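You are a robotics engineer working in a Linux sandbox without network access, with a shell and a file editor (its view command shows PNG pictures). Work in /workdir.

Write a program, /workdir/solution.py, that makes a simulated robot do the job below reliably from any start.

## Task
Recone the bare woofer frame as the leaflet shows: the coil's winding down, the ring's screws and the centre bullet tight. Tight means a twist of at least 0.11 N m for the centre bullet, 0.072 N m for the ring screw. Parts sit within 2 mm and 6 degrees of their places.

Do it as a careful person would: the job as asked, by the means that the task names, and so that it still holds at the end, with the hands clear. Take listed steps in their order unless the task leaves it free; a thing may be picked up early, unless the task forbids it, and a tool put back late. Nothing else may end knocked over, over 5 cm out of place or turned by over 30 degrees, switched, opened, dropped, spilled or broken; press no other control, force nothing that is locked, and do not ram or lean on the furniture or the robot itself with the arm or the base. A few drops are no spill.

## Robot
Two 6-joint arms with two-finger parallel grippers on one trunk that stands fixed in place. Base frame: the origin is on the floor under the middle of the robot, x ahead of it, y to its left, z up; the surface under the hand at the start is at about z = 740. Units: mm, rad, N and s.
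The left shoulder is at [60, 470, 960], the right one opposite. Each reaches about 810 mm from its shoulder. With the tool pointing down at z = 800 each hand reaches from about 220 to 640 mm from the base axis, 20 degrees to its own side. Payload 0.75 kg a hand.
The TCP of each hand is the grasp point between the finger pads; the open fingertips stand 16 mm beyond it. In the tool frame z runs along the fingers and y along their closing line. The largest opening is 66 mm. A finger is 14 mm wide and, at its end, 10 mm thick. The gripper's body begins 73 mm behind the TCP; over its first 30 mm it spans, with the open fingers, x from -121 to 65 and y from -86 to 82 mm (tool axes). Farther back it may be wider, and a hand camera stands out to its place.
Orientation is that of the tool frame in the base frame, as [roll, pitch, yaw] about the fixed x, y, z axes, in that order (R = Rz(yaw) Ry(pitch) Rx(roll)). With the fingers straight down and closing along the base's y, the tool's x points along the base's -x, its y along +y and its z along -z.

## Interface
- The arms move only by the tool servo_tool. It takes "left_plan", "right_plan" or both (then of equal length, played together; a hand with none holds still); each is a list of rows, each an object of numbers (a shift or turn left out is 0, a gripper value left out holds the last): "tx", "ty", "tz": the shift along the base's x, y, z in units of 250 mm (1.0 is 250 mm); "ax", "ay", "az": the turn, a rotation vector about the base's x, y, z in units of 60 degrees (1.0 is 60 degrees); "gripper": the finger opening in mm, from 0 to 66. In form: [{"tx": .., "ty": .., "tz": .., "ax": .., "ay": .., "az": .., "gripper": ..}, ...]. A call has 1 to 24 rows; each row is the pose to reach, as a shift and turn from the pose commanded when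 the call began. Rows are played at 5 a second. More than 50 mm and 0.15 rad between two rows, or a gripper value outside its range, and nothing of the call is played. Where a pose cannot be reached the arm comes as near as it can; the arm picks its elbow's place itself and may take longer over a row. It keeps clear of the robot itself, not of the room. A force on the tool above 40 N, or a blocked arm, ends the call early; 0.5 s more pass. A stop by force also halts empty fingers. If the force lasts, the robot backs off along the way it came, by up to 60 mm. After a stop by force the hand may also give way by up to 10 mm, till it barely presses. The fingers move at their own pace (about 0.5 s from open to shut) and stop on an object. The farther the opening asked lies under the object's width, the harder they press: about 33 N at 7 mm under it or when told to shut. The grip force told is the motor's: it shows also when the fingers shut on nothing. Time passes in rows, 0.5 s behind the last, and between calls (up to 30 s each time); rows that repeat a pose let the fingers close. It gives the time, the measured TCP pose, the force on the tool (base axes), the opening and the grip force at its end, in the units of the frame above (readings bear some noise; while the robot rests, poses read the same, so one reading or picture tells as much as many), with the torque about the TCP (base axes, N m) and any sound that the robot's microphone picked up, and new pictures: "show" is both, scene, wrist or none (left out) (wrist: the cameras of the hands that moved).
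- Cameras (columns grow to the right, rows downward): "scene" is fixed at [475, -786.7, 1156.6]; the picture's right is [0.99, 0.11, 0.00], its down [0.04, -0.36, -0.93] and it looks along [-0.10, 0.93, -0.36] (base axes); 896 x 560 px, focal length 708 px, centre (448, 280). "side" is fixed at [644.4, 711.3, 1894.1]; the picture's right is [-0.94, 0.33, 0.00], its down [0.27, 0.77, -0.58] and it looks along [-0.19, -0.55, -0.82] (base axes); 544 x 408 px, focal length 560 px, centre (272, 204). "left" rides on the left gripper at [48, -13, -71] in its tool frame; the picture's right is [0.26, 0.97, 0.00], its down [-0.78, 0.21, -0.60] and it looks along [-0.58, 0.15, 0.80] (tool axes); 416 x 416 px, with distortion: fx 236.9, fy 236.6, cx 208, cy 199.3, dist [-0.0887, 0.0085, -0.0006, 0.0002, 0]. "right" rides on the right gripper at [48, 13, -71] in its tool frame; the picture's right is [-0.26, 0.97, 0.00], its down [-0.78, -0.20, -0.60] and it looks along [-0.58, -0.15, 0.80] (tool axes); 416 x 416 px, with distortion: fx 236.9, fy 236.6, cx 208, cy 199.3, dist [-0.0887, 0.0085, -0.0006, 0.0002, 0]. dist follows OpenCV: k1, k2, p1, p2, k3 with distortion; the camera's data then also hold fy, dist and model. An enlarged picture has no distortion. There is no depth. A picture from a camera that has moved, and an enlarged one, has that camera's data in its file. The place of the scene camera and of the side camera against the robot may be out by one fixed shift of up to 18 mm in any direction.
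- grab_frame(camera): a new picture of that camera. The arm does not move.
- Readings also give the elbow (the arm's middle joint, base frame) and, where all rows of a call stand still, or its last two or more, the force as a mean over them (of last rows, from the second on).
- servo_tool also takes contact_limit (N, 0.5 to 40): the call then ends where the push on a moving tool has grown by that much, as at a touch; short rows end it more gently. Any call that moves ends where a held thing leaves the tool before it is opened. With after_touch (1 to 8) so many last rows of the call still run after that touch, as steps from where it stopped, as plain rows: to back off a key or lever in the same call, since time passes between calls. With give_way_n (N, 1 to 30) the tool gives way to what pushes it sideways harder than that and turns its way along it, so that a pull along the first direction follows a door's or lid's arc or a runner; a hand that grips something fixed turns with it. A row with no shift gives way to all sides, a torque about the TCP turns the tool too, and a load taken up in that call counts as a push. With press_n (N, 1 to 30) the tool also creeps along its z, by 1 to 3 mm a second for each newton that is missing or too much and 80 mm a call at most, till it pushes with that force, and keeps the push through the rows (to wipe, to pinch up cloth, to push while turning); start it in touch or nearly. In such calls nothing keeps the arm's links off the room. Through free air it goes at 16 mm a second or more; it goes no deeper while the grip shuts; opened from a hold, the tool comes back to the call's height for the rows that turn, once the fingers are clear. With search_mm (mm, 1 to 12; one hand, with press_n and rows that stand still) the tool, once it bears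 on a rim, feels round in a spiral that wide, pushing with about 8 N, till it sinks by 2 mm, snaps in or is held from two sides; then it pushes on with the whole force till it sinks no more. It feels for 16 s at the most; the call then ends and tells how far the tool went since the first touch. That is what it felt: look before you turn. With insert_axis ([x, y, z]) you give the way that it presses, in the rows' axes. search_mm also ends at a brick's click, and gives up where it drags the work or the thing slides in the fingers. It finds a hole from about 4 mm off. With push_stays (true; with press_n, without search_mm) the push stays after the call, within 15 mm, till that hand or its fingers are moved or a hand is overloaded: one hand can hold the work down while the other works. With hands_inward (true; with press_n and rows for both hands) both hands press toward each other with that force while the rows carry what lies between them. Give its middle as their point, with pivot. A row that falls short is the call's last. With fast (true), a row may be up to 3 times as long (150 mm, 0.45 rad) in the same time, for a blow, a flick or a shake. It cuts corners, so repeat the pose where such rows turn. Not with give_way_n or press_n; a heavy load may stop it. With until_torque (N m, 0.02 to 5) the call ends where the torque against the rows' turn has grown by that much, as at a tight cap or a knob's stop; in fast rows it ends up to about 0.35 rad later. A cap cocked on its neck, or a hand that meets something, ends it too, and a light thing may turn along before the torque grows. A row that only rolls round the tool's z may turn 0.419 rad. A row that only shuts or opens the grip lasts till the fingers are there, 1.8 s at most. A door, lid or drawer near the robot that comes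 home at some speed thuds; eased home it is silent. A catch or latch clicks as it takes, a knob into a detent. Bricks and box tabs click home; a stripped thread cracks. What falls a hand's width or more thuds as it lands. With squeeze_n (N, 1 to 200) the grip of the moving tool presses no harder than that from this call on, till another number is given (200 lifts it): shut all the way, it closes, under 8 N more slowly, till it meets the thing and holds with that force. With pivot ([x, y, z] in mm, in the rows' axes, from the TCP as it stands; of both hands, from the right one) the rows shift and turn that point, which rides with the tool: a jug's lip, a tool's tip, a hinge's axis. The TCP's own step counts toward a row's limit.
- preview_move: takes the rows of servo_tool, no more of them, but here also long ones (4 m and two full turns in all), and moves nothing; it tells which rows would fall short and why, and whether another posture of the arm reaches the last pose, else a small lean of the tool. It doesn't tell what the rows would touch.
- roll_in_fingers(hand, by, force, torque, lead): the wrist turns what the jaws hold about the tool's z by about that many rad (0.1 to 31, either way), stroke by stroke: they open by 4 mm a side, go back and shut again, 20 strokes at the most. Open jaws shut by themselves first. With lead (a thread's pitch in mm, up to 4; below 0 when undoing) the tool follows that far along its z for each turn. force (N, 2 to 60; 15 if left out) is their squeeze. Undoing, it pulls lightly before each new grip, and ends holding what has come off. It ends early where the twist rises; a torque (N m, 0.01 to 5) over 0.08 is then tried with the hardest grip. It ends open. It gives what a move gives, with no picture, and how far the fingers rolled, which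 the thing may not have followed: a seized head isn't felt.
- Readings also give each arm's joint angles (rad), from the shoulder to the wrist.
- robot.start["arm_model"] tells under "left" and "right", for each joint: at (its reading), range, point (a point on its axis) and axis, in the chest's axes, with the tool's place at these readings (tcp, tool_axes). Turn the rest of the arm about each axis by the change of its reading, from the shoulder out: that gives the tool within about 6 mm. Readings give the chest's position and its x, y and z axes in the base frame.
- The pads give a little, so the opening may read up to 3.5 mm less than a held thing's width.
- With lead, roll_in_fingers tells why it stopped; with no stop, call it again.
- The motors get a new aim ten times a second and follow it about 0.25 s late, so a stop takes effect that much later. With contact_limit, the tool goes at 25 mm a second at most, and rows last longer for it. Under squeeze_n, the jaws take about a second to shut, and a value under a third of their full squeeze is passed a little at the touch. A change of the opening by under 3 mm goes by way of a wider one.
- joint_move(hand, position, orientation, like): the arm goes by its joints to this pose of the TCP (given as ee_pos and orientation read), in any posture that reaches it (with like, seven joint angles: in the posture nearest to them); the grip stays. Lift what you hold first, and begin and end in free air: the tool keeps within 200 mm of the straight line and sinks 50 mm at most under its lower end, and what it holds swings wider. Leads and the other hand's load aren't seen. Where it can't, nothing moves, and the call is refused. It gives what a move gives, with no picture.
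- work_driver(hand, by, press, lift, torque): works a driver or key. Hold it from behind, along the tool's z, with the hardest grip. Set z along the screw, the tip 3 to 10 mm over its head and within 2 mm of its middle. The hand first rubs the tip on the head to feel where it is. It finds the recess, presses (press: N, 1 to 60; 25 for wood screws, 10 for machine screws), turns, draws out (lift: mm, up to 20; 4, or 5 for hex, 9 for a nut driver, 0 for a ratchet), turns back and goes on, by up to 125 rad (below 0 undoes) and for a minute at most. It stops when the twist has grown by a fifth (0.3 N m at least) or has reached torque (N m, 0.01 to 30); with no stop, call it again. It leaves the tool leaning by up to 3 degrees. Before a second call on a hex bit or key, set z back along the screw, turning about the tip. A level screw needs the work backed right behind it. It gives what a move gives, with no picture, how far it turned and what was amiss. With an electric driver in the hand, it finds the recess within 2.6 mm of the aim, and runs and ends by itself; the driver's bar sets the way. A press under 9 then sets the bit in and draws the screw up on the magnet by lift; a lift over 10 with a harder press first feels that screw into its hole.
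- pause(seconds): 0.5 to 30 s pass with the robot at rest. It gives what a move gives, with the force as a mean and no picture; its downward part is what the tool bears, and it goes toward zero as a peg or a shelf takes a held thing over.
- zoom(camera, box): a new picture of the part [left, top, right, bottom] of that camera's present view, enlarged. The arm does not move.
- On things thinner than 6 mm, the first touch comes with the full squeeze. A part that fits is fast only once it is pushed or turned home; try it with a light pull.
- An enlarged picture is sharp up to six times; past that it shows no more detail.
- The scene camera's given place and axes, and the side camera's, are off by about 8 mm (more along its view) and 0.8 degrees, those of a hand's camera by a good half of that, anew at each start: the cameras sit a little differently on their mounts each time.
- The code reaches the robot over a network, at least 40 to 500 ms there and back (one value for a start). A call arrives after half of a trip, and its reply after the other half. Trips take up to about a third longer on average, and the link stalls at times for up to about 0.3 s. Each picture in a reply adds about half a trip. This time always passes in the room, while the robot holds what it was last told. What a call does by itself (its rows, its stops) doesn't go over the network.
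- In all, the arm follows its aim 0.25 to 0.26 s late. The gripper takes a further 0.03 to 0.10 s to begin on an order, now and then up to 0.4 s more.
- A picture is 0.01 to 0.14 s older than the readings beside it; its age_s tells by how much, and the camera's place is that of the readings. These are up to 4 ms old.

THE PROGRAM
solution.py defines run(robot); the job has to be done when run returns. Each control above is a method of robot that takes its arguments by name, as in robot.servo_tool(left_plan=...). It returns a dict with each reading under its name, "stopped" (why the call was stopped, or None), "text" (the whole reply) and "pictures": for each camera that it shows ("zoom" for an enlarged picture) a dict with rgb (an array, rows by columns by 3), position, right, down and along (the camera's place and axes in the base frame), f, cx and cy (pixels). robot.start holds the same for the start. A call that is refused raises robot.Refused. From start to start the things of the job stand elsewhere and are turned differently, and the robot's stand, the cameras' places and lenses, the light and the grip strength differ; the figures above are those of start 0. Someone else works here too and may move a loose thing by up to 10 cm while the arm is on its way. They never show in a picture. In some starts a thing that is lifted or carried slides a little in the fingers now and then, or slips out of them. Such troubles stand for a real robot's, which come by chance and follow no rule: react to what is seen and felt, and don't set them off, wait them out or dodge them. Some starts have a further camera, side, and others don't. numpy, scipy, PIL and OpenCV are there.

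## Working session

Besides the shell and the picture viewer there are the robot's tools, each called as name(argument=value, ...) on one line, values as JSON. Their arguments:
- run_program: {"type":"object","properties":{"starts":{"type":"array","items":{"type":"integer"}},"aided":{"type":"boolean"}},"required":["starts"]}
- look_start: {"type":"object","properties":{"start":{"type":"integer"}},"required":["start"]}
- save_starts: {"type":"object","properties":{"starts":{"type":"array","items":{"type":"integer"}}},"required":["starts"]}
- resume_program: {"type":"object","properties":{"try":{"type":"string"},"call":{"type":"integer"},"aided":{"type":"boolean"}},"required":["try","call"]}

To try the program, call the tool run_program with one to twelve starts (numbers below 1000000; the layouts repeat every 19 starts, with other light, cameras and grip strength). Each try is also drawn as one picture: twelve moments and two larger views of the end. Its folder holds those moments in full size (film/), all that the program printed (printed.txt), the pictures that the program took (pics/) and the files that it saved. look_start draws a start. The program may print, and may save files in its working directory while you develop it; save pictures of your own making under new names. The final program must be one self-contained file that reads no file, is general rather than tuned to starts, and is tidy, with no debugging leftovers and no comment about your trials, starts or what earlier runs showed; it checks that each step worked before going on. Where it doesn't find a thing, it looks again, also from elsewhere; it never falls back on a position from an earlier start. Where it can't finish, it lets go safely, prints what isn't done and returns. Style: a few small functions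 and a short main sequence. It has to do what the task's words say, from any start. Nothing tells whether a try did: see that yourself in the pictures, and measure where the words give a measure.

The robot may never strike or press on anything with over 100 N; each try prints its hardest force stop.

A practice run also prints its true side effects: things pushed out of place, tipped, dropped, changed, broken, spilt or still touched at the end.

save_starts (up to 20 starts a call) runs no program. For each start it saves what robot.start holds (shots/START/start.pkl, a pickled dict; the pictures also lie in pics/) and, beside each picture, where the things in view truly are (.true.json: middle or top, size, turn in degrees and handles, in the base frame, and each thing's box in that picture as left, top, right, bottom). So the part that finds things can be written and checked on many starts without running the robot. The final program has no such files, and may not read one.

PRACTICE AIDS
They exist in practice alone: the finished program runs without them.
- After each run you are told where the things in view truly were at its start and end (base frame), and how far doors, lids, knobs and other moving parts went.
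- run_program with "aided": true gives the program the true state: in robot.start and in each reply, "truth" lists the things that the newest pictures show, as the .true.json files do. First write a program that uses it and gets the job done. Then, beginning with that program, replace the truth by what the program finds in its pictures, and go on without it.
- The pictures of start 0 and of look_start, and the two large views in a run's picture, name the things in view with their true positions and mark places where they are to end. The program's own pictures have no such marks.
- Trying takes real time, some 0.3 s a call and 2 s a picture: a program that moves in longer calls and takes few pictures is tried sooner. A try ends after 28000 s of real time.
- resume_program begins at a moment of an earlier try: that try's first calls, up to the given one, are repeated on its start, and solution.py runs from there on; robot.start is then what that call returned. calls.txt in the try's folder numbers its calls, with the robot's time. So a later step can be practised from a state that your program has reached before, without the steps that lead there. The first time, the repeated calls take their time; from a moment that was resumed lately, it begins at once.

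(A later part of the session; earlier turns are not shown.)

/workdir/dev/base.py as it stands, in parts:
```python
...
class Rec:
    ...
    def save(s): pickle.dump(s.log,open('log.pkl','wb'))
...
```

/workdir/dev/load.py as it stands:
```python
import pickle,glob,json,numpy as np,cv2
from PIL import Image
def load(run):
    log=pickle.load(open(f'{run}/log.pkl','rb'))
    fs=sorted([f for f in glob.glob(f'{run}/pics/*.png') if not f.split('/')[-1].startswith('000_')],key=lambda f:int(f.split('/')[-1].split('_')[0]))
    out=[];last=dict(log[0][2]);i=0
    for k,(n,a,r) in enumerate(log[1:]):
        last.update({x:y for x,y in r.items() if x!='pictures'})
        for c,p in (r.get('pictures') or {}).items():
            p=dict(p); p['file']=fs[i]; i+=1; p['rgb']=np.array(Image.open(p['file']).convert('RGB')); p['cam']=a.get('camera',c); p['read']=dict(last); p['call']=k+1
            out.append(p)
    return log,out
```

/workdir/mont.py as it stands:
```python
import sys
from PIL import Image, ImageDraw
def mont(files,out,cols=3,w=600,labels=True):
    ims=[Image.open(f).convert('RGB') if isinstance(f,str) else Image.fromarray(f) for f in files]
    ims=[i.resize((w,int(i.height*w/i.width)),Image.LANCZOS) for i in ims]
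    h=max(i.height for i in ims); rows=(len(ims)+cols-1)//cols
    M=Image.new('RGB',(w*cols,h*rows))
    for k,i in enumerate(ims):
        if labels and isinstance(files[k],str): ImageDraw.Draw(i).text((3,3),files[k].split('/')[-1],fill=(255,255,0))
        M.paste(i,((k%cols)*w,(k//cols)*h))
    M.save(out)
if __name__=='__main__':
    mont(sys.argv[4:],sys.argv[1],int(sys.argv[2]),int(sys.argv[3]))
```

View /workdir/v/a.png

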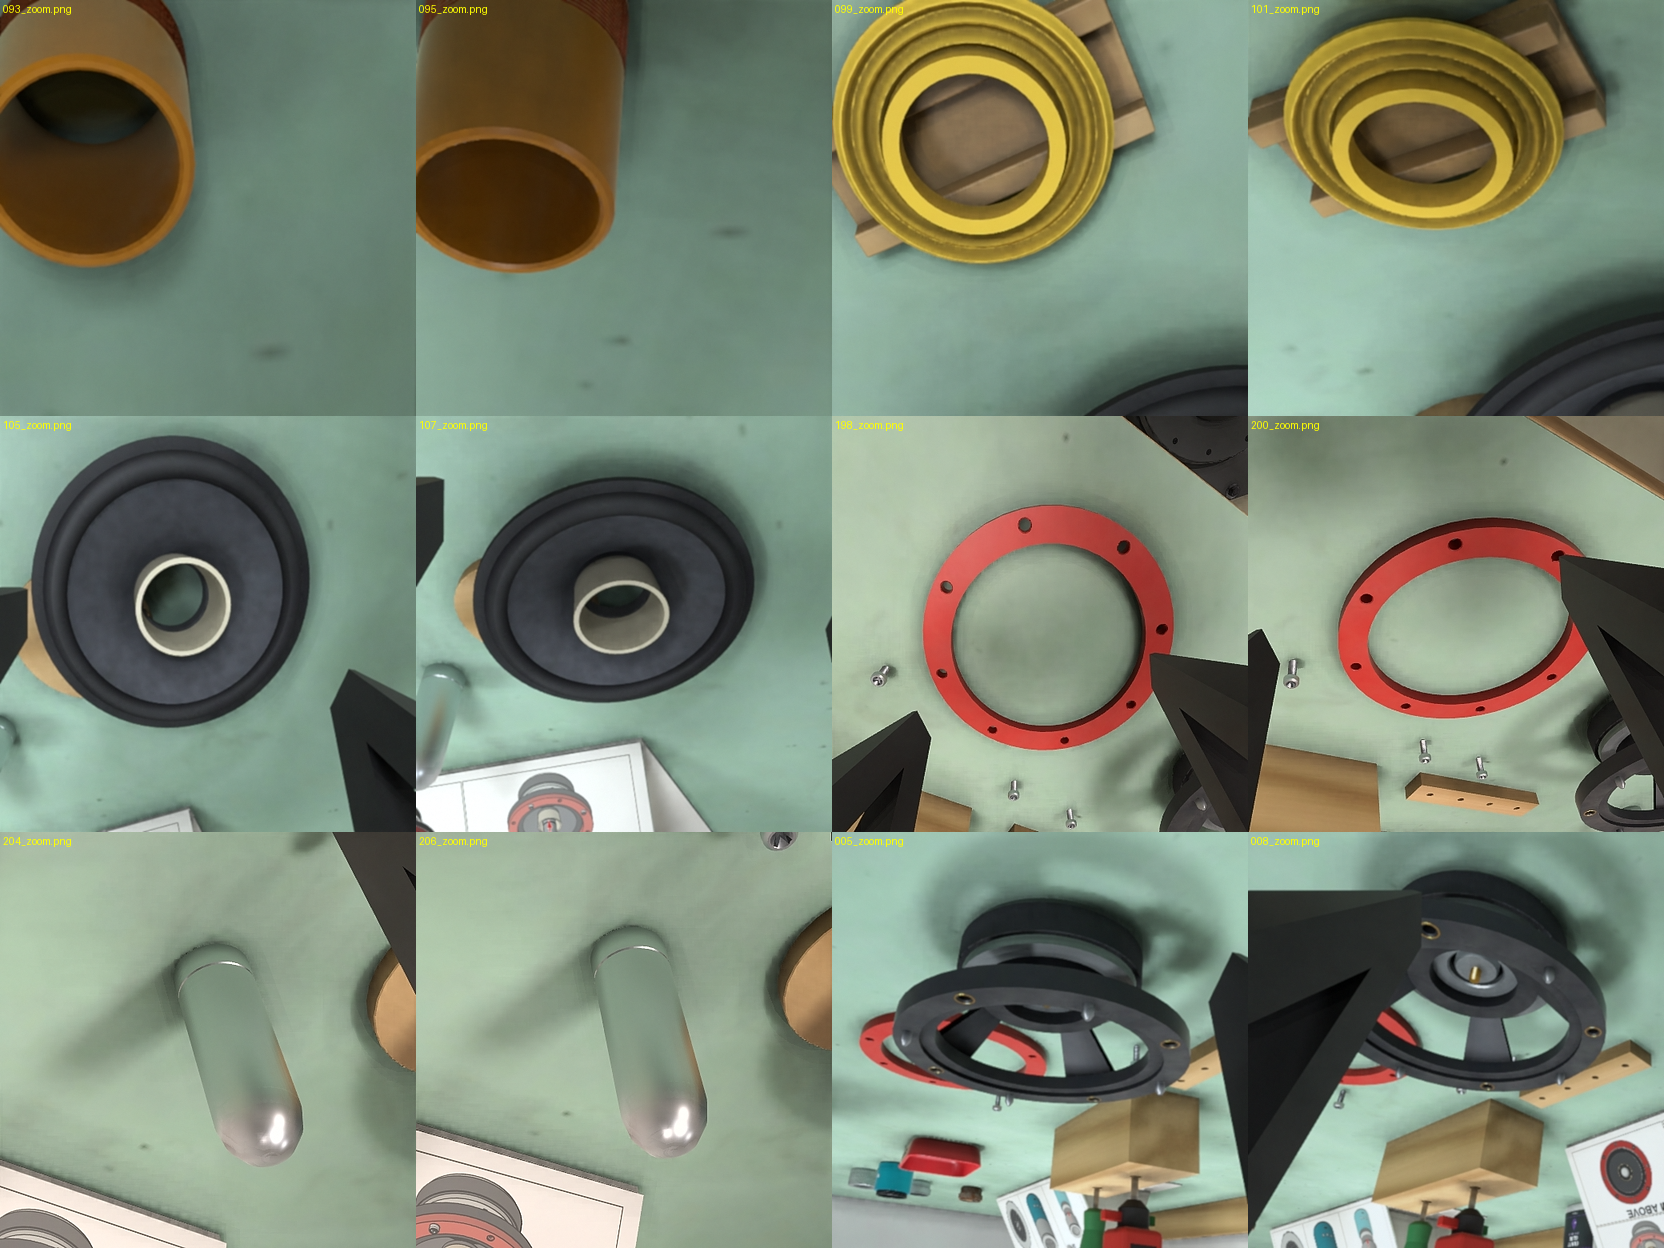

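```bash
cd /workdir; cat > dev/geo.py <<'E'
import numpy as np,cv2
from scipy.spatial.transform import Rotation as Rot
from scipy.optimize import least_squares
from scipy.ndimage import map_coordinates,gaussian_filter
np.set_printoptions(precision=2,suppress=True,linewidth=200)
def camRc(p): 
    R=np.array([p['right'],p['down'],p['along']]); U,_,V=np.linalg.svd(R); return U@V,np.array(p['position'],float)
def proj(p,R,c,X):
    v=(np.atleast_2d(X)-c)@R.T; return v[:,:2]/v[:,2:]*p['f']+[p['cx'],p['cy']]-.5
def brass(p):
    im=p['rgb'].astype(float); s=(im[...,0]-im[...,2])/(im.sum(2)+30); m=(s>.10)&(im[...,1]>im[...,2]*1.1)&(im[...,0]>im[...,1])
    m=cv2.dilate(m.astype(np.uint8),np.ones((3,3)))
    n,l,st,ce=cv2.connectedComponentsWithStats(m)
    return np.array([[st[i,0]+st[i,2]/2-.5,st[i,1]+st[i,3]/2-.5] for i in range(1,n) if 15<st[i,4]<500 and st[i,2]<40])
def rectify(p,R,c,X0,half,res):
    g=np.arange(-half,half,res); xx,yy=np.meshgrid(g,-g)
    u=proj(p,R,c,np.c_[xx.ravel(),yy.ravel(),0*xx.ravel()]+X0).astype(np.float32)
    return cv2.remap(p['rgb'],u[:,0].reshape(xx.shape),u[:,1].reshape(xx.shape),cv2.INTER_CUBIC)
E
python3 - <<'E'
import sys; sys.path.insert(0,'/workdir/dev')
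from load import *; from geo import *; from mont import mont
log,P=load('runs/003_start1')
for p in P: 
    if p['file'].endswith(('010_zoom.png','016_zoom.png')): print(p['file'],p['f'],brass(p),p['position'])
p=[p for p in P if p['file'].endswith('010_zoom.png')][0]
R,c=camRc(p)
for r in (67,):
    a=np.radians(-102+45+90*np.arange(4)); X=np.c_[359+r*np.cos(a),81+r*np.sin(a),[805]*4]; print(proj(p,R,c,X),proj(p,R,c,[359,81,778]))
    a=np.radians(-102+90*np.arange(4)); X=np.c_[359+r*np.cos(a),81+r*np.sin(a),[805]*4]; print(proj(p,R,c,X))
E
```

```text
runs/003_start1/pics/010_zoom.png 544.9 [[411.   87.5]
 [250.   89.5]
 [ 73.  172.5]
 [213.5 173.5]
 [332.5 244. ]
 [176.  301. ]
 [200.5 404.5]
 [141.5 408. ]] [ 251.2  200.  1026.4]
runs/003_start1/pics/016_zoom.png 406.1 [[254.5  82.5]
 [214.  176. ]
 [330.  243. ]
 [179.  297.5]
 [410.  409. ]] [277.7 165.  975.9]
[[179.02 295.23]
 [334.66 239.74]
 [254.17  85.16]
 [ 75.49 166.41]] [[215.62 175.74]]
[[100.99 248.97]
 [269.04 291.96]
 [336.91 154.65]
 [135.97  91.03]]
```

```bash
cd /workdir; cat > dev/t1.py <<'E'
import sys; sys.path.insert(0,'/workdir/dev'); sys.path.insert(0,'/workdir')
from load import *; from geo import *; from mont import mont
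def pnp(p,X,U,R,c):
    def f(x): return (proj(p,R@Rot.from_rotvec(x[:3]).as_matrix().T,c+x[3:],X)-U).ravel()
    s=least_squares(f,np.zeros(6),x_scale=[.01]*3+[1]*3); return R@Rot.from_rotvec(s.x[:3]).as_matrix().T,c+s.x[3:],s
log,P=load('runs/003_start1')
p=[p for p in P if p['file'].endswith('010_zoom.png')][0]
R,c=camRc(p)
a=np.radians(-102+45+90*np.arange(4)); r=68; X=np.c_[359+r*np.cos(a),81+r*np.sin(a),[805]*4]
R,c,s=pnp(p,X,np.array([[176,301],[332.5,244],[250,89.5],[72,172.5]]),R,c); print(s.x,s.fun)
im=rectify(p,R,c,[359,81,805],80,.2)
for r in range(50,80,5): cv2.circle(im,(400,400),int(r*5),(255,255,0),1)
log,P=load('runs/004_start10')
p=[p for p in P if p['file'].endswith('198_zoom.png')][0]
R,c=camRc(p)
a=np.radians(-95+45*np.arange(8)); X=np.c_[361+68*np.cos(a),-159+68*np.sin(a),[748]*8]
U0=proj(p,R,c,X); U=np.array([[1024,525],[1123,547],[1161,629],[1131,705],[1064,740],[992,730],[941,674],[946,587]])-[832,416]
U=U[[np.argmin(np.linalg.norm(U-u,axis=1)) for u in U0]]
R,c,s=pnp(p,X,U,R,c); print(s.x,s.fun)
im2=rectify(p,R,c,[361,-159,748],80,.2)
for r in range(50,80,5): cv2.circle(im2,(400,400),int(r*5),(255,255,0),1)
Image.fromarray(np.hstack([im[:450],im2[:450]])).save('v/a.png')
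E
python3 dev/t1.py
```

```text
[ 0.01  0.01 -0.   -0.33  1.39  3.48] [ 0.5   0.15 -0.34 -0.    0.14  0.08 -0.27 -0.21]
[-0.01  0.04 -0.06 -1.03 -4.28  5.99] [-0.27  0.29  0.2  -0.38 -0.01 -0.04  0.14  0.55 -0.47 -0.38  0.25  0.06 -0.03 -0.11  0.16  0.02]
```

View /workdir/v/a.png

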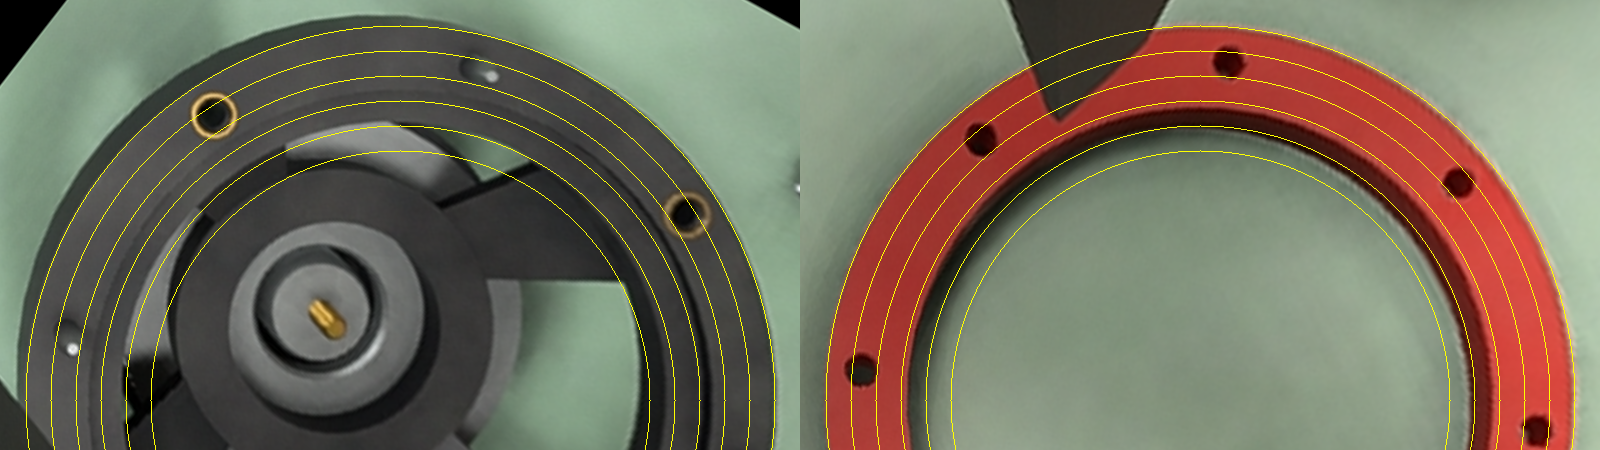

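```bash
cd /workdir; cat > dev/cal.py <<'E'
import sys; sys.path.insert(0,'/workdir/dev'); sys.path.insert(0,'/workdir')
from load import *; from geo import *
import itertools
def upd(R,c,x): return R@Rot.from_rotvec(x[:3]).as_matrix().T,c+x[3:]
def circ(cx,cy,r,z,n):
    a=np.arange(n)*2*np.pi/n; N=np.c_[np.cos(a),np.sin(a),0*a]; return N*r+[cx,cy,z],N
def edges(p,R,c,X,N,ch,w,pol):
    u=proj(p,R,c,X); t=proj(p,R,c,X+.1*np.cross([0,0,1],N))-u; n=np.c_[t[:,1],-t[:,0]]; n/=np.linalg.norm(n,axis=1)[:,None]
    n*=np.sign(((proj(p,R,c,X+.1*N)-u)*n).sum(1))[:,None]
    s=np.arange(-w-.5,w+.51,.5); q=u[:,None]+s[None,:,None]*n[:,None]
    v=map_coordinates(ch,[q[...,1],q[...,0]],order=1,cval=np.nan)
    g=(v[:,2:]-v[:,:-2]); g=np.abs(g) if pol==0 else g*pol
    ok=~np.isnan(g).any(1); g=np.nan_to_num(g); k=np.clip(g.argmax(1),1,g.shape[1]-2); i=np.arange(len(k))
    a,b,d=g[i,k-1],g[i,k],g[i,k+1]; off=s[k+1]+.25*(a-d)/np.minimum(a-2*b+d,-1e-9)
    ok&=(b>=a)&(b>=d)
    return u+off[:,None]*n,n,np.where(ok,b,0)
G=dict(top=[74.6,0],bot=[74.6,-9],io=[4.7,0],ii=[3.3,0])
def measure(p,R,c,F,yaw,w,G):
    im=gaussian_filter(p['rgb'].astype(float),(.6,.6,0)); L=np.log(im.mean(2)+10); B=(im[...,0]-im[...,2])/(im.sum(2)+30)
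    out=[]
    X,N=circ(F[0],F[1],G['top'][0],F[2]+G['top'][1],180); face=((c-X)*N).sum(1)>0
    for nm,m in (('top',~face),('bot',face)):
        X,N=circ(F[0],F[1],G[nm][0],F[2]+G[nm][1],180)
        if m.any():
            u,n,g=edges(p,R,c,X[m],N[m],L,w,1); k=g>.15; out.append((nm,np.tile(F,(k.sum(),1)),N[m][k],u[k],n[k]))
    for a in yaw+np.pi/4+np.arange(4)*np.pi/2:
        C=F+68*np.array([np.cos(a),np.sin(a),0])
        for nm,pol in (('io',-1),('ii',1)):
            X,N=circ(C[0],C[1],G[nm][0],C[2],20); u,n,g=edges(p,R,c,X,N,L,min(w,2),pol); k=g>.1; out.append((nm,np.tile(C,(k.sum(),1)),N[k],u[k],n[k]))
    return out
def resid(p,R,c,E,G):
    return np.concatenate([((proj(p,R,c,C+N*G[nm][0]+[0,0,G[nm][1]])-u)*n).sum(1) for nm,C,N,u,n in E if len(C)])
def framefit(p,F,yaw,G=G,bias=None):
    R,c=camRc(p); a=yaw+np.pi/4+np.arange(4)*np.pi/2; X=F+68*np.c_[np.cos(a),np.sin(a),0*a]
    U=brass(p); U0=proj(p,R,c,X); best=None
    for i in range(4):
        for u in U:
            d=u-U0[i]
            if np.linalg.norm(d)>70: continue
            D=np.linalg.norm((U0+d)[:,None]-U[None],axis=2); sc=np.minimum(D.min(1),25).sum()
            if best is None or sc<best[0]: best=(sc,D.argmin(1),D.min(1)<25)
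    if best is None or best[2].sum()<3: return None
    k=best[2]; Um=U[best[1]][k]
    s=least_squares(lambda x:np.r_[(proj(p,*upd(R,c,x),X[k])-Um).ravel(),x[:3]/.06,x[3:]/10],np.zeros(6)); R,c=upd(R,c,s.x)
    for w in (5,3,2,1.5):
        E=measure(p,R,c,F,yaw,w,G)
        s=least_squares(lambda x:resid(p,*upd(R,c,x),E,G),np.zeros(6),loss='cauchy',f_scale=.4,x_scale=[.005]*3+[1]*3); R,c=upd(R,c,s.x)
    cov=np.linalg.inv(s.jac.T@s.jac)*.3**2
    return R,c,E,np.median(np.abs(s.fun)),(np.abs(s.fun)<.7).sum(),np.sqrt(np.diag(cov))
if __name__=='__main__':
    res=[]
    for run in ('runs/004_start0','runs/004_start10'):
        log,P=load(run); t=[t for t in log[0][2]['truth'] if 'woofer' in t['name']][0]; F=np.array(t['centre'][:2]+[805.]); yaw=np.radians(t['yaw'])
        for h in ('left','right'):
            for p in [p for p in P if p['cam']==h][:34]:
                r=framefit(p,F,yaw)
                if r and r[4]>170 and r[3]<.4: res.append((run,p,r))
    print(len(res))
    sub=res[::3]
    def f(x):
        g=dict(top=x[0:2],bot=x[2:4],io=[x[4],0],ii=[x[5],0])
        return np.concatenate([resid(p,*upd(r[0],r[1],x[6+6*i:12+6*i]),r[2],g) for i,(_,p,r) in enumerate(sub)])
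    s=least_squares(f,np.r_[74.6,0,74.6,-9,4.7,3.3,np.zeros(6*len(sub))],loss='cauchy',f_scale=.4,x_scale='jac',max_nfev=15); print(s.x[:6],np.median(np.abs(s.fun)))
E
time python3 dev/cal.py
```

```text
105
[ 74.72  -0.37  74.65 -11.03   4.66   3.26] 0.15147905304125808
real	1m0.380s
user	0m53.854s
sys	0m7.735s
```

```bash
cd /workdir; cat > dev/cal2.py <<'E'
from cal import *
G=dict(top=[74.7,-.2],bot=[74.7,-11],io=[4.66,0],ii=[3.26,0])
D={}
for run in sys.argv[1:]:
    log,P=load(run); t=[t for t in log[0][2]['truth'] if 'woofer' in t['name']][0]; F=np.array(t['centre'][:2]+[805.]); yaw=np.radians(t['yaw'])
    for h in ('left','right'):
        L=[]
        for p in [p for p in P if p['cam']==h][:34]:
            r=framefit(p,F,yaw,G)
            if r and r[4]>170 and r[3]<.4:
                R0,c0=camRc(p); L.append(dict(R=r[0],c=r[1],R0=R0,c0=c0,read=p['read'],sd=r[5],call=p['call']))
        D[run,h]=(L,log[0][2]['arm_model'][h],F)
pickle.dump(D,open('dev/cal.pkl','wb'))
for k in [list(D)[0],list(D)[3]]:
    print(k)
    for d in D[k][0]:
        print(d['call'],np.array(d['read'][k[1]+'_joint angles'])[[0,1,3,4,5,6]],'rot',np.degrees(Rot.from_matrix(d['R'].T@d['R0']).as_rotvec()),'dc',d['c']-d['c0'],'sd',round(np.degrees(d['sd'][:3].max()),2))
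E
cd dev; sed -i "s#'runs/#'../runs/#g" cal.py; python3 cal2.py ../runs/004_start0 ../runs/004_start10
```

```text
Traceback (most recent call last):
  File "/workdir/dev/cal2.py", line 13, in <module>
    pickle.dump(D,open('dev/cal.pkl','wb'))
                  ~~~~^^^^^^^^^^^^^^^^^^^^
FileNotFoundError: [Errno 2] No such file or directory: 'dev/cal.pkl'
```

```bash
cd /workdir; python3 dev/cal2.py runs/004_start0 runs/004_start10 | sed 's/  */ /g'
```

```text
('runs/004_start0', 'left')
4 [ 0.66 0.12 2.18 0.85 0.58 -1.48] rot [-0.49 -0.01 -1.22] dc [5.9 6.02 4.87] sd 0.05
8 [ 0.87 0.49 1.38 0.15 1.11 -0.73] rot [ 0.19 0.86 -1.61] dc [6.27 5.27 6.13] sd 0.04
10 [ 0.99 0.51 1.2 -0. 1.44 -0.02] rot [ 0.4 1.32 -1.66] dc [5.11 5.46 6.34] sd 0.06
12 [ 1.13 0.18 1.72 -0.01 0.86 0.01] rot [ 1.07 0.48 -1.38] dc [4.81 7.28 4.52] sd 0.04
14 [ 0.98 0.57 1.01 -0. 1.53 0. ] rot [ 0.4 1.3 -1.84] dc [5.34 5.58 6.45] sd 0.08
17 [0.98 0.58 0.98 0. 1.54 0. ] rot [ 0.44 1.33 -1.85] dc [5.37 5.5 6.81] sd 0.07
20 [0.98 0.58 1. 0. 1.53 0. ] rot [ 0.4 1.3 -1.86] dc [5.38 5.24 6.48] sd 0.08
22 [ 1.31 0.5 1.49 -0.61 0.79 1.14] rot [ 1.92 0.15 -0.49] dc [3.39 9.02 2.54] sd 0.04
24 [ 0.76 0.73 1.05 0.41 1.3 -1.44] rot [-0.58 0.58 -1.82] dc [7.8 4.07 5.41] sd 0.04
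26 [ 0.91 -0.07 2.21 -0.02 0.43 0.01] rot [ 0.99 0.36 -0.81] dc [3.16 8.27 3.66] sd 0.05
28 [1.05 0.31 1.66 0. 0.75 0. ] rot [ 0.95 0.44 -1.25] dc [4.52 7.8 4.27] sd 0.04
30 [ 1.02 0.47 1.27 0. 1.21 -0. ] rot [ 0.62 0.91 -1.65] dc [4.63 6.54 5.54] sd 0.06
32 [ 0.99 0.81 0.9 0. 1.44 -0. ] rot [ 0.41 1.22 -1.67] dc [5.43 5.42 6.61] sd 0.07
35 [ 0.99 0.82 0.86 -0. 1.47 -0. ] rot [ 0.45 1.25 -1.68] dc [5.7 5.34 6.77] sd 0.07
38 [ 0.99 0.83 0.88 -0. 1.45 -0. ] rot [ 0.38 1.32 -1.63] dc [5.65 5.43 6.29] sd 0.07
40 [ 1.06 0.13 1.98 0.01 0.45 -0.01] rot [ 1.18 0.15 -0.97] dc [4.46 8.65 3.5 ] sd 0.04
42 [ 1.03 0.27 1.61 -0. 1.03 -0. ] rot [ 0.73 0.78 -1.46] dc [4.61 6.62 5.62] sd 0.04
44 [ 1.06 0.36 1.41 -0. 1.37 0.01] rot [ 0.56 1.22 -1.65] dc [5.32 5.11 6.24] sd 0.04
46 [ 1.09 0.15 2.13 -0.01 0.3 0.01] rot [ 1.31 0.05 -0.81] dc [5.13 8.87 3.81] sd 0.04
48 [ 0.98 -0.01 2.12 0. 0.63 0. ] rot [ 0.88 0.61 -1.15] dc [4.32 7.61 4.88] sd 0.05
50 [ 1.03 0.31 1.58 -0.01 0.83 0.01] rot [ 0.92 0.48 -1.34] dc [4.06 7.77 4.34] sd 0.05
53 [ 1.03 0.31 1.56 -0.01 0.84 0.01] rot [ 0.93 0.45 -1.3 ] dc [4.17 8.01 4.39] sd 0.05
56 [ 1.03 0.33 1.58 -0.01 0.82 0.01] rot [ 0.91 0.47 -1.31] dc [4.09 7.51 4.49] sd 0.05
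58 [ 0.92 0.25 1.81 0.23 0.72 -0.51] rot [ 0.47 0.49 -1.32] dc [5.28 6.8 4.94] sd 0.04
60 [ 1.14 0.5 1.25 -0.01 1.36 -0. ] rot [ 0.81 1.13 -1.68] dc [5.63 5.47 6.07] sd 0.06
62 [ 0.96 0.51 1.33 -0. 1.1 -0. ] rot [ 0.58 0.93 -1.45] dc [4.52 6.51 5.84] sd 0.06
64 [ 1.05 0.48 1.49 0. 0.81 -0. ] rot [ 0.85 0.56 -1.28] dc [4.98 7.89 4.67] sd 0.05
66 [ 1.11 0.48 1.32 -0.03 1.32 0.47] rot [ 0.64 1.23 -1.56] dc [4.23 6.22 6.37] sd 0.05
68 [ 1.11 0.27 1.67 0.02 1.03 -0.01] rot [ 0.84 0.77 -1.5 ] dc [4.91 6.16 5.31] sd 0.05
71 [ 1.11 0.24 1.67 0.02 1.03 -0.01] rot [ 0.88 0.72 -1.49] dc [4.98 6.38 5.5 ] sd 0.05
74 [ 1.11 0.24 1.69 0.02 1.02 -0.01] rot [ 0.88 0.73 -1.48] dc [5.21 6.24 5.33] sd 0.04
76 [ 1.04 0.19 1.7 0.01 0.87 -0. ] rot [ 0.92 0.55 -1.41] dc [4.46 7.32 4.81] sd 0.04
78 [ 0.95 0.66 1.07 0.03 1.4 -0.76] rot [ 0.33 1.26 -1.71] dc [6.69 3.6 5.95] sd 0.05
('runs/004_start10', 'right')
96 [ 1.01 0.11 1.79 0.01 0.86 -0.01] rot [-0.12 2.78 -3.03] dc [-1.49 -7.55 3.29] sd 0.04
98 [ 0.94 0.84 0.66 0.02 1.65 -1.25] rot [-0.56 1.69 -2.91] dc [ 3.67 -9.76 5.08] sd 0.06
100 [ 1.08 0.44 1.38 -0.02 1.16 0. ] rot [-0.52 2.27 -3.1 ] dc [-0.51 -6.94 5.87] sd 0.05
102 [ 0.9 0.03 2.1 -0.03 0.41 0.03] rot [ 0.42 3.1 -2.91] dc [-2.08 -6.12 1.01] sd 0.04
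104 [ 0.97 0.62 1.19 -0. 1.31 -0. ] rot [-0.55 2.08 -3.08] dc [-0.57 -5.98 6.83] sd 0.07
106 [ 1.11 0.28 1.7 0. 1. -0.01] rot [-0.65 2.23 -3.23] dc [-0.2 -7.29 6.01] sd 0.04
109 [ 1.12 0.25 1.7 0. 1. -0. ] rot [-0.58 2.27 -3.19] dc [-0.62 -7.72 5.69] sd 0.04
112 [ 1.12 0.25 1.73 0. 0.98 -0. ] rot [-0.63 2.19 -3.23] dc [-0.73 -6.88 5.44] sd 0.04
114 [ 0.91 0.01 2.21 -0. 0.33 0. ] rot [ 0.41 3.1 -2.97] dc [-2.45 -6.05 1.22] sd 0.04
116 [ 1.08 0.12 1.87 -0.14 0.96 0.57] rot [-0.22 2.08 -3.36] dc [-1.58 -4.42 4.64] sd 0.05
118 [ 1.23 0.63 1.02 -0.16 1.38 0.96] rot [-0.32 1.96 -3.2 ] dc [-0.38 -3.73 6.08] sd 0.04
120 [ 1.06 0.06 2.09 0.03 0.42 -0.03] rot [-0.12 3.1 -2.8 ] dc [-1.21 -7.31 2.11] sd 0.04
122 [ 0.97 0.77 0.89 -0.02 1.47 0.45] rot [-0.43 2.01 -3.05] dc [-1. -4.18 6.82] sd 0.07
124 [ 0.94 0.23 1.76 0.01 0.79 -0. ] rot [-0.01 2.73 -3.06] dc [-1.65 -6.51 3.75] sd 0.03
127 [ 0.94 0.2 1.76 0.01 0.79 -0. ] rot [ 0.06 2.79 -2.99] dc [-1.63 -6.88 3.28] sd 0.04
130 [ 0.94 0.21 1.78 0.02 0.78 -0.02] rot [ 0.01 2.78 -3.02] dc [-1.66 -6.71 3.3 ] sd 0.04
132 [0.94 0.53 1.17 0. 1.23 0. ] rot [-0.19 2.5 -2.92] dc [-1.17 -6.91 4.72] sd 0.06
134 [ 0.95 0.37 1.43 -0. 1.37 0. ] rot [-0.52 1.88 -3.06] dc [-0.35 -5.9 6.57] sd 0.06
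136 [1.05 0.42 1.24 0. 1.27 0. ] rot [-0.58 2.48 -3.05] dc [-0.35 -7.4 5.69] sd 0.06
138 [ 0.98 0.66 0.87 -0.01 1.61 0.62] rot [-0.52 2.01 -2.95] dc [-0.47 -3.34 7.09] sd 0.08
140 [1.06 0.24 1.74 0.01 0.99 0. ] rot [-0.53 2.24 -3.25] dc [-0.72 -6.43 5.64] sd 0.03
142 [ 0.98 0.63 0.92 0.01 1.56 -0.01] rot [-0.63 2.07 -2.91] dc [-0.31 -6.65 6.83] sd 0.07
145 [ 0.98 0.65 0.91 0.01 1.57 -0.01] rot [-0.6 1.96 -2.91] dc [-0.47 -6.31 6.89] sd 0.07
148 [ 0.98 0.65 0.93 0.01 1.56 -0.01] rot [-0.59 2.03 -2.9 ] dc [ 0.01 -6.8 6.81] sd 0.07
150 [1.12 0.38 1.32 0. 1.46 0. ] rot [-0.77 1.81 -3.05] dc [ 0.6 -7.22 7.19] sd 0.05
152 [ 0.95 0.64 0.95 -0. 1.54 -0. ] rot [-0.55 2.07 -2.93] dc [-0.41 -6.21 6.52] sd 0.07
154 [ 1.09 0.39 1.35 0. 1.42 -0.01] rot [-0.78 1.79 -3.09] dc [ 0.15 -6.55 7.06] sd 0.04
156 [ 0.99 0.3 1.69 -0.01 0.95 0.01] rot [-0.42 2.35 -3.16] dc [-1.29 -6.34 5.29] sd 0.04
158 [ 1.01 0.2 1.67 -0.07 0.9 0.18] rot [-0.02 2.74 -3.1 ] dc [-1.17 -6.85 3.53] sd 0.04
160 [ 0.99 0.41 1.52 0. 0.96 -0. ] rot [-0.26 2.46 -3.08] dc [-1.11 -6.89 4.95] sd 0.05
163 [ 0.99 0.42 1.49 0. 0.98 -0.01] rot [-0.3 2.5 -3.09] dc [-1.19 -6.72 4.9 ] sd 0.05
166 [ 0.99 0.43 1.51 0. 0.97 -0.01] rot [-0.28 2.44 -3.16] dc [-1.1 -6.75 5.23] sd 0.05
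168 [ 0.95 0.62 1.2 0. 1.11 -0. ] rot [-0.16 2.48 -3.03] dc [-1.49 -6.74 5.19] sd 0.05
170 [1.06 0.17 1.89 0. 0.72 0. ] rot [-0.29 2.69 -3.13] dc [-1.21 -7.14 3.82] sd 0.04
```

```bash
cd /workdir; cat > dev/kin.py <<'E'
import numpy as np
from scipy.spatial.transform import Rotation as Rot
J=[0,1,3,4,5,6]
class Kin:
    def __init__(s,m):
        s.q0=np.array(m['at'])[J]; s.pt=np.array(m['point'])[J]+[0,0,960]; s.ax=np.array(m['axis'])[J]; s.ax/=np.linalg.norm(s.ax,axis=1)[:,None]
        s.p0=np.array(m['tcp'])+[0,0,960]; s.M0=Rot.from_matrix(np.array(m['tool_axes']).T).as_matrix()
    def fk(s,q,full=False):
        R=np.eye(3); t=np.zeros(3); P=[];A=[]
        for Ri,pt,ax in zip(Rot.from_rotvec(s.ax*(q-s.q0)[:,None]).as_matrix(),s.pt,s.ax):
            P.append(R@pt+t); A.append(R@ax); t=t+R@(pt-Ri@pt); R=R@Ri
        return (R@s.p0+t,R@s.M0,np.array(P),np.array(A)) if full else (R@s.p0+t,R@s.M0)
    def ik(s,p,M,q):
        q=np.array(q,float)
        for i in range(6):
            a,B,P,A=s.fk(q,True); Jm=np.r_[np.cross(A,a-P).T,A.T*200]
            q+=np.linalg.solve(Jm.T@Jm+np.eye(6),Jm.T@np.r_[p-a,200*Rot.from_matrix(M@B.T).as_rotvec()])
        return q
E
cat > dev/cal3.py <<'E'
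from cal import *; from kin import *
D=pickle.load(open('dev/cal.pkl','rb'))
for (run,h),(L,m,F) in D.items():
    K=Kin(m); E=[];C=[]
    for d in L:
        r=d['read']; q=np.array(r[h+'_joint angles'])[J]; p=np.array(r[h+'_ee_pos']); M=Rot.from_euler('xyz',r[h+'_orientation']).as_matrix()
        a,B=K.fk(q); E.append(np.r_[a-p,np.degrees(Rot.from_matrix(B@M.T).as_rotvec())]); C.append(np.r_[M.T@(d['c0']-p),np.degrees(Rot.from_matrix(M.T@d['R0'].T).as_rotvec())])
    C=np.array(C); print(run,h,'fk-read',np.mean(E,0),np.std(E,0),'cam',C.mean(0),C.std(0))
    c_t=C.mean(0)[:3]; R_t=Rot.from_rotvec(np.radians(C.mean(0)[3:])).as_matrix()
    for d in L:
        M=d['R0'].T@R_t.T; d['q']=K.ik(d['c0']-M@c_t,M,np.array(d['read'][h+'_joint angles'])[J])
        a,B,P,A=K.fk(d['q'],True)
        ms=[((P[1]+P[2])/2,1.0,1),((P[2]+P[4])/2,.9,2),(P[4]+.4*(a-P[4]),.9,5)]
        d['tau']=np.array([sum(mm*9.81e-3*np.cross(x-P[j],[0,0,-1])@A[j] for x,mm,jj in ms if jj>=j) for j in range(6)])
    def f(x):
        o=[]
        for d in L:
            a,B=K.fk(d['q']+np.radians(x[:6]+np.r_[0,x[12:15],x[15],0][[0,1,2,3,4,5]]*d['tau']))
            Rb=Rot.from_rotvec(np.radians(x[19:22])).as_matrix()
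            c=Rb@(a+B@(c_t+x[6:9])-F)+F+x[16:19]; R=Rb@B@Rot.from_rotvec(np.radians(x[9:12])).as_matrix()@R_t
            o.append(np.r_[R.T@(F-c)-d['R']@(F-d['c']),200*Rot.from_matrix(d['R'].T@R.T).as_rotvec()])
        return np.array(o)
    for name,sd in (('off+cam',[3]*6+[4]*3+[.5]*3+[1e-4]*4+[.5]*3+[1e-4,1e-4,.3]),('+sag',[3]*6+[4]*3+[.5]*3+[2]*4+[.5]*3+[1e-4,1e-4,.3]),('+base',[3]*6+[4]*3+[.5]*3+[2]*4+[10]*3+[2,2,.3])):
        s=least_squares(lambda x:np.r_[f(x*sd).ravel()/.2,x],np.zeros(22)); x=s.x*sd
        print(' ',name,'rms',f(x).std(0),'\n     q',x[:6],'cam',x[6:12],'sag',x[12:16],'base',x[16:])
E
python3 dev/cal3.py | sed 's/  */ /g'
```

```text
runs/004_start0 left fk-read [-0.13 -0.23 0.04 -0.01 -0.01 -0.02] [0.26 0.25 0.37 0.07 0.06 0.06] cam [ 47.57 -13.02 -70.46 -31.09 -23.98 72.46] [0.42 0.41 0.47 0.09 0.13 0.06]
 off+cam rms [0.22 0.27 0.18 0.25 0.17 0.19] 
 q [-0.77 0.02 0.07 1.07 0.99 -2.04] cam [ 0.55 0.8 -6. -0.23 0.02 0.04] sag [-0. 0. -0. -0.] base [ 0.84 -1.14 -0.16 0. -0. -0.56]
 +sag rms [0.23 0.27 0.18 0.25 0.16 0.18] 
 q [-0.77 0.12 -0.1 1.06 0.99 -2.05] cam [ 0.51 0.82 -6.34 -0.22 0.02 0.04] sag [-0.01 0.03 -0.17 -0.09] base [ 0.75 -1. -0.31 0. -0. -0.56]
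 +base rms [0.13 0.14 0.13 0.13 0.15 0.14] 
 q [-0.24 0.65 0.03 1.18 0.96 -2.01] cam [ 0.41 1.41 -6.39 0.02 0.11 0.04] sag [-0. -0.01 0.01 -0.04] base [ 6.75 0.94 5.51 -0.34 -0.64 -0.06]
runs/004_start0 right fk-read [-0.04 0.06 -0.09 0. -0. -0. ] [0.29 0.22 0.3 0.05 0.06 0.06] cam [ 48.13 12.73 -71.42 -25.67 -33.34 100.85] [0.53 0.33 0.36 0.07 0.07 0.07]
 off+cam rms [0.15 0.14 0.19 0.14 0.16 0.11] 
 q [ 0.49 0.03 -0.17 -1.21 -0.04 -0.46] cam [ 0.24 -5.62 -3.63 -0.19 0.28 0.06] sag [-0. 0. 0. 0.] base [-0.14 -0.01 -0.74 0. 0. -0.35]
 +sag rms [0.14 0.13 0.18 0.14 0.16 0.11] 
 q [ 0.49 0.11 -0.33 -1.21 -0.06 -0.46] cam [ 0.21 -5.57 -3.19 -0.19 0.26 0.06] sag [-0.01 0.03 0.21 0.1 ] base [-0.29 -0.24 -0.11 0. 0. -0.34]
 +base rms [0.1 0.12 0.16 0.12 0.16 0.1 ] 
 q [ 0.17 0.08 -0.36 -1.27 -0.05 -0.45] cam [ 0.27 -5.34 -3.61 -0.11 0.26 0.06] sag [-0.01 0.03 -0.01 -0. ] base [-3.31 1.27 -1.5 -0.01 0.19 -0.03]
runs/004_start10 left fk-read [-0.01 -0.01 -0.05 0. -0. -0. ] [0.25 0.27 0.4 0.07 0.06 0.06] cam [ 48.62 -13.16 -70.73 -31.24 -23.95 72.42] [0.55 0.28 0.41 0.1 0.11 0.08]
 off+cam rms [0.25 0.31 0.23 0.23 0.19 0.27] 
 q [ 1.65 -0.02 0.82 -4.4 -2. 0.4 ] cam [-5.09 5.34 -1.61 -1.05 -0.05 -0.06] sag [-0. 0. -0. 0.] base [ 1.04 -1.62 0.37 0. -0. 0.33]
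 +sag rms [0.25 0.29 0.24 0.23 0.19 0.26] 
 q [ 1.66 0.21 0.5 -4.41 -2.01 0.38] cam [-5.21 5.46 -1.77 -1.04 -0.09 -0.06] sag [-0.02 0.07 0.1 -0.05] base [ 0.78 -1.27 0.7 0. -0. 0.36]
 +base rms [0.19 0.16 0.21 0.18 0.17 0.19] 
 q [ 1.36 -0.2 0.89 -4.29 -2.04 0.47] cam [-4.84 5.99 -0.92 -0.81 -0.22 -0.07] sag [-0. 0.03 0.2 0.02] base [-0.7 -2.95 0.1 0.38 -0.2 0.01]
runs/004_start10 right fk-read [ 0.05 -0.05 -0.1 -0. -0. -0. ] [0.28 0.25 0.37 0.07 0.05 0.07] cam [ 47.97 12.95 -71.46 -25.71 -33.41 100.7 ] [0.62 0.36 0.35 0.13 0.08 0.09]
 off+cam rms [0.36 0.29 0.23 0.32 0.21 0.17] 
 q [-0.68 -0.04 -0.25 0.99 1.72 2.61] cam [ 4.74 -0.92 -4.65 -0.32 0.16 0.1 ] sag [-0. 0. -0. 0.] base [ 0.98 1.32 -0.96 0. 0. 0.44]
 +sag rms [0.33 0.29 0.23 0.33 0.19 0.17] 
 q [-0.69 -0.11 -0.66 0.99 1.67 2.62] cam [ 4.61 -0.88 -3.71 -0.32 0.18 0.1 ] sag [0. 0.12 0.2 0.29] base [ 0.95 1.26 -0.26 0. 0. 0.45]
 +base rms [0.17 0.17 0.14 0.16 0.12 0.12] 
 q [-0.26 -0.03 -0.6 0.79 1.59 2.64] cam [ 4.48 0.15 -3.96 -0.02 0.2 0.09] sag [-0.01 0.13 0.21 0.04] base [ 3.86 -0.25 0.25 0.35 0.4 0.03]
```

```bash
cd /workdir
cat > dev/play.py <<'E'
from cal import *; from kin import *
import matplotlib; matplotlib.use('Agg'); import matplotlib.pyplot as plt
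fig,ax=plt.subplots(3,6,figsize=(18,8))
for row,(run,h) in enumerate((('runs/003_start1','left'),('runs/004_start10','left'),('runs/004_start10','right'))):
    log=pickle.load(open(run+'/log.pkl','rb')); r=log[0][2]; K=Kin(r['arm_model'][h])
    def pq(r):
        p=np.array(r[h+'_ee_pos']); M=Rot.from_euler('xyz',r[h+'_orientation']).as_matrix(); return p,M,K.ik(p,M,np.array(r[h+'_joint angles'])[J])
    p,M,q=pq(r); out=[]
    for n,a,r in log[1:]:
        if h+'_plan' in a:
            w=a[h+'_plan'][-1]; p=p+250*np.array([w['tx'],w['ty'],w['tz']]); M=Rot.from_rotvec(np.pi/3*np.array([w['ax'],w['ay'],w['az']])).as_matrix()@M
            q1=pq(r)[2]; qc=K.ik(p,M,q1); out.append(np.r_[qc-q1,q1-q]); q=q1
    out=np.array(out)*1000
    for j in range(6):
        if row==0: ax[row,j].plot(out[:,j],'.-'); ax[row,j].plot(np.clip(out[:,6+j],-5,5),'r.')
        else: ax[row,j].plot(np.arcsinh(out[:,6+j]/5),out[:,j],'.')
        ax[row,j].grid(); ax[row,j].set_ylim(-25,25)
plt.tight_layout(); plt.savefig('v/a.png',dpi=80)
E
python3 dev/play.py
```

```text
Traceback (most recent call last):
  File "/workdir/dev/play.py", line 2, in <module>
    import matplotlib; matplotlib.use('Agg'); import matplotlib.pyplot as plt
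    ^^^^^^^^^^^^^^^^^
ModuleNotFoundError: No module named 'matplotlib'
```

```bash
cd /workdir; cat > dev/plot.py <<'E'
import numpy as np,cv2
from PIL import Image
def panel(series,yl,w=300,h=220,title=''):
    im=np.full((h,w,3),255,np.uint8); xs=np.concatenate([np.asarray(s[0],float) for s in series]); x0,x1=xs.min(),xs.max()+1e-9
    Y=lambda y:int(np.clip(h-(y-yl[0])/(yl[1]-yl[0])*h,-5,h+5))
    for g in np.linspace(*yl,11): cv2.line(im,(0,Y(g)),(w,Y(g)),(150,150,150) if abs(g)<1e-9 else (225,225,225))
    for (x,y),c in zip(series,[(0,0,255),(255,0,0),(0,150,0),(0,0,0)]):
        for a,b in zip(x,y): cv2.circle(im,(int(5+(a-x0)/(x1-x0)*(w-10)),Y(b)),2,c,-1)
    cv2.putText(im,f'{title} {yl}',(3,12),0,.4,(0,0,0)); cv2.rectangle(im,(0,0),(w-1,h-1),(0,0,0)); return im
def save(rows,f='v/a.png'): Image.fromarray(np.vstack([np.hstack(r) for r in rows])).save(f)
E
python3 - <<'E'
s=open('/workdir/dev/play.py').read()
s=s.replace("import matplotlib; matplotlib.use('Agg'); import matplotlib.pyplot as plt\nfig,ax=plt.subplots(3,6,figsize=(18,8))","from plot import *; RR=[]")
s=s[:s.index("    for j in range(6):")]+"""    n=np.arange(len(out))
    RR.append([panel([(n,out[:,j]),(n,np.clip(out[:,6+j],-5,5))] if row==0 else [(np.arcsinh(out[:,6+j]/5),out[:,j])],(-25,25),260,200,str(j)) for j in range(6)])
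save(RR)
"""
open('/workdir/dev/play.py','w').write(s)
E
python3 dev/play.py
```

```text
(no output)
```

View /workdir/v/a.png

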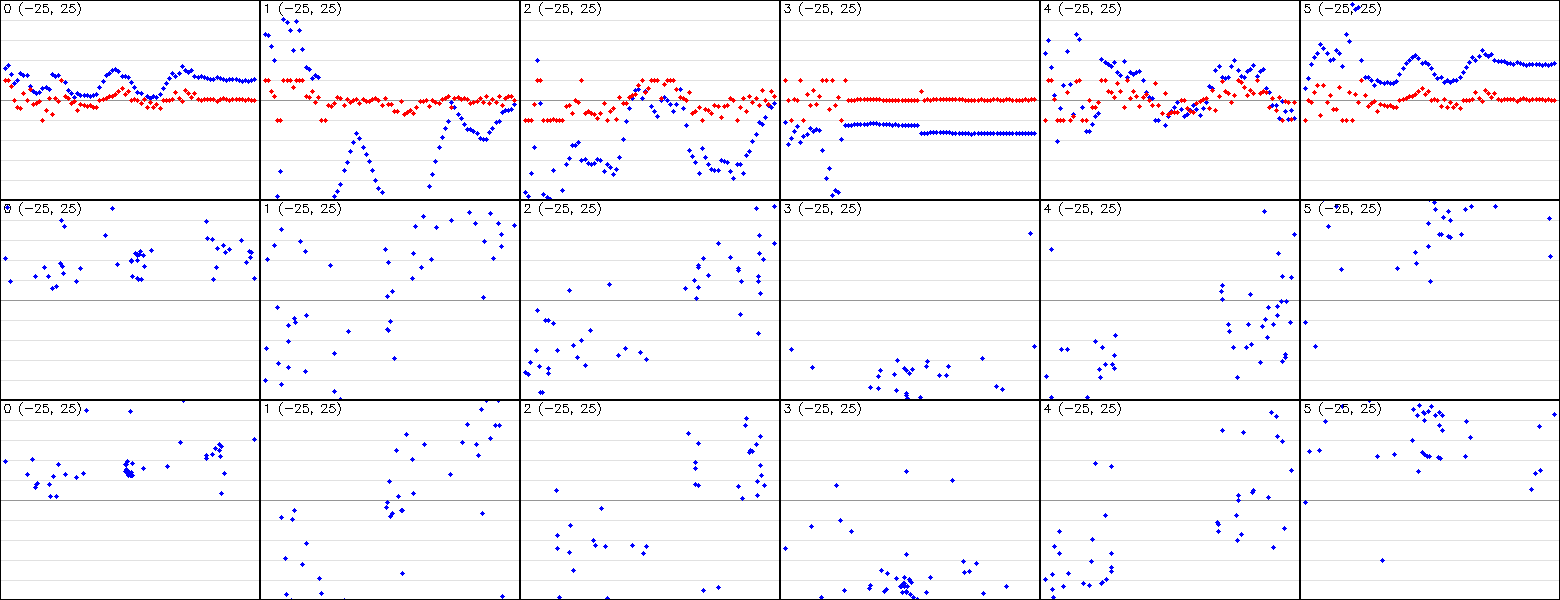

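```bash
cd /workdir; cat > dev/play2.py <<'E'
from cal import *; from kin import *
from plot import *; RR=[]
for row,(run,h) in enumerate((('runs/003_start1','left'),('runs/004_start0','left'),('runs/004_start10','right'))):
    log=pickle.load(open(run+'/log.pkl','rb')); r=log[0][2]; K=Kin(r['arm_model'][h])
    def pq(r):
        p=np.array(r[h+'_ee_pos']); M=Rot.from_euler('xyz',r[h+'_orientation']).as_matrix(); return p,M,K.ik(p,M,np.array(r[h+'_joint angles'])[J])
    p,M,q=pq(r); out=[]; M=np.diag([-1.,1,-1])
    for n,a,r in log[1:]:
        if h+'_plan' in a:
            w=a[h+'_plan'][-1]; p=p+250*np.array([w['tx'],w['ty'],w['tz']]); M=Rot.from_rotvec(np.pi/3*np.array([w['ax'],w['ay'],w['az']])).as_matrix()@M
            q1=pq(r)[2]; qc=K.ik(p,M,q1); a,B,P,A=K.fk(q1,True); tau=np.cross(A,a-P)@r[h+'_wrist_force']/1000+A@r[h+'_moment']
            if q1[2]>.6: out.append(np.r_[qc-q1,q1-q,tau])
            q=q1
    out=np.array(out)
    RR.append([panel([(out[:,12+j],1000*out[:,j])],(-40,40) if j in(1,2) else (-20,20),260,200,f'{j} {out[:,12+j].min():.2f} {out[:,12+j].max():.2f}') for j in range(6)])
    for j in range(6):
        c=np.polyfit(out[:,12+j],out[:,j]*1000,1); m=np.abs(out[:,6+j])>.03
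        print(row,j,'mrad/Nm',c.round(1),'res',np.std(np.polyval(c,out[:,12+j])-out[:,j]*1000).round(1),'tau after long move',(out[m,12+j]*np.sign(out[m,6+j])).mean().round(2),(out[m,12+j]*np.sign(out[m,6+j])).std().round(2))
save(RR)
E
python3 dev/play2.py
```

```text
0 0 mrad/Nm [-4.2  2.8] res 1.6 tau after long move -0.31 0.31
0 1 mrad/Nm [  0.6 -15.7] res 15.0 tau after long move -0.01 2.12
0 2 mrad/Nm [-1.9 -1.8] res 3.5 tau after long move -4.27 2.71
0 3 mrad/Nm [ 1.8 -4.3] res 2.4 tau after long move -0.03 0.09
0 4 mrad/Nm [ 1.4 -7.8] res 4.7 tau after long move -1.94 2.54
0 5 mrad/Nm [-8.6  5.4] res 3.1 tau after long move -0.02 0.01
1 0 mrad/Nm [-1.   4.1] res 4.6 tau after long move -0.25 0.55
1 1 mrad/Nm [-0.2 -1.4] res 14.3 tau after long move 0.7 1.8
1 2 mrad/Nm [-2.2  5.9] res 7.4 tau after long move -4.98 2.01
1 3 mrad/Nm [-18.5 -12. ] res 9.5 tau after long move -0.06 0.3
1 4 mrad/Nm [  2.6 -23.4] res 7.6 tau after long move 2.27 1.97
1 5 mrad/Nm [-4.8 11.6] res 12.2 tau after long move -0.0 0.05
2 0 mrad/Nm [0.4 8.9] res 37.2 tau after long move -0.34 0.35
2 1 mrad/Nm [-2.1  4.9] res 71.1 tau after long move 0.72 1.65
2 2 mrad/Nm [ -0.1 -14. ] res 91.5 tau after long move -4.86 1.56
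2 3 mrad/Nm [ 1.4 -9.3] res 7.1 tau after long move 0.06 0.1
2 4 mrad/Nm [  1.  -10.5] res 37.2 tau after long move 2.13 2.24
2 5 mrad/Nm [142.2  16.7] res 31.1 tau after long move 0.01 0.04
```

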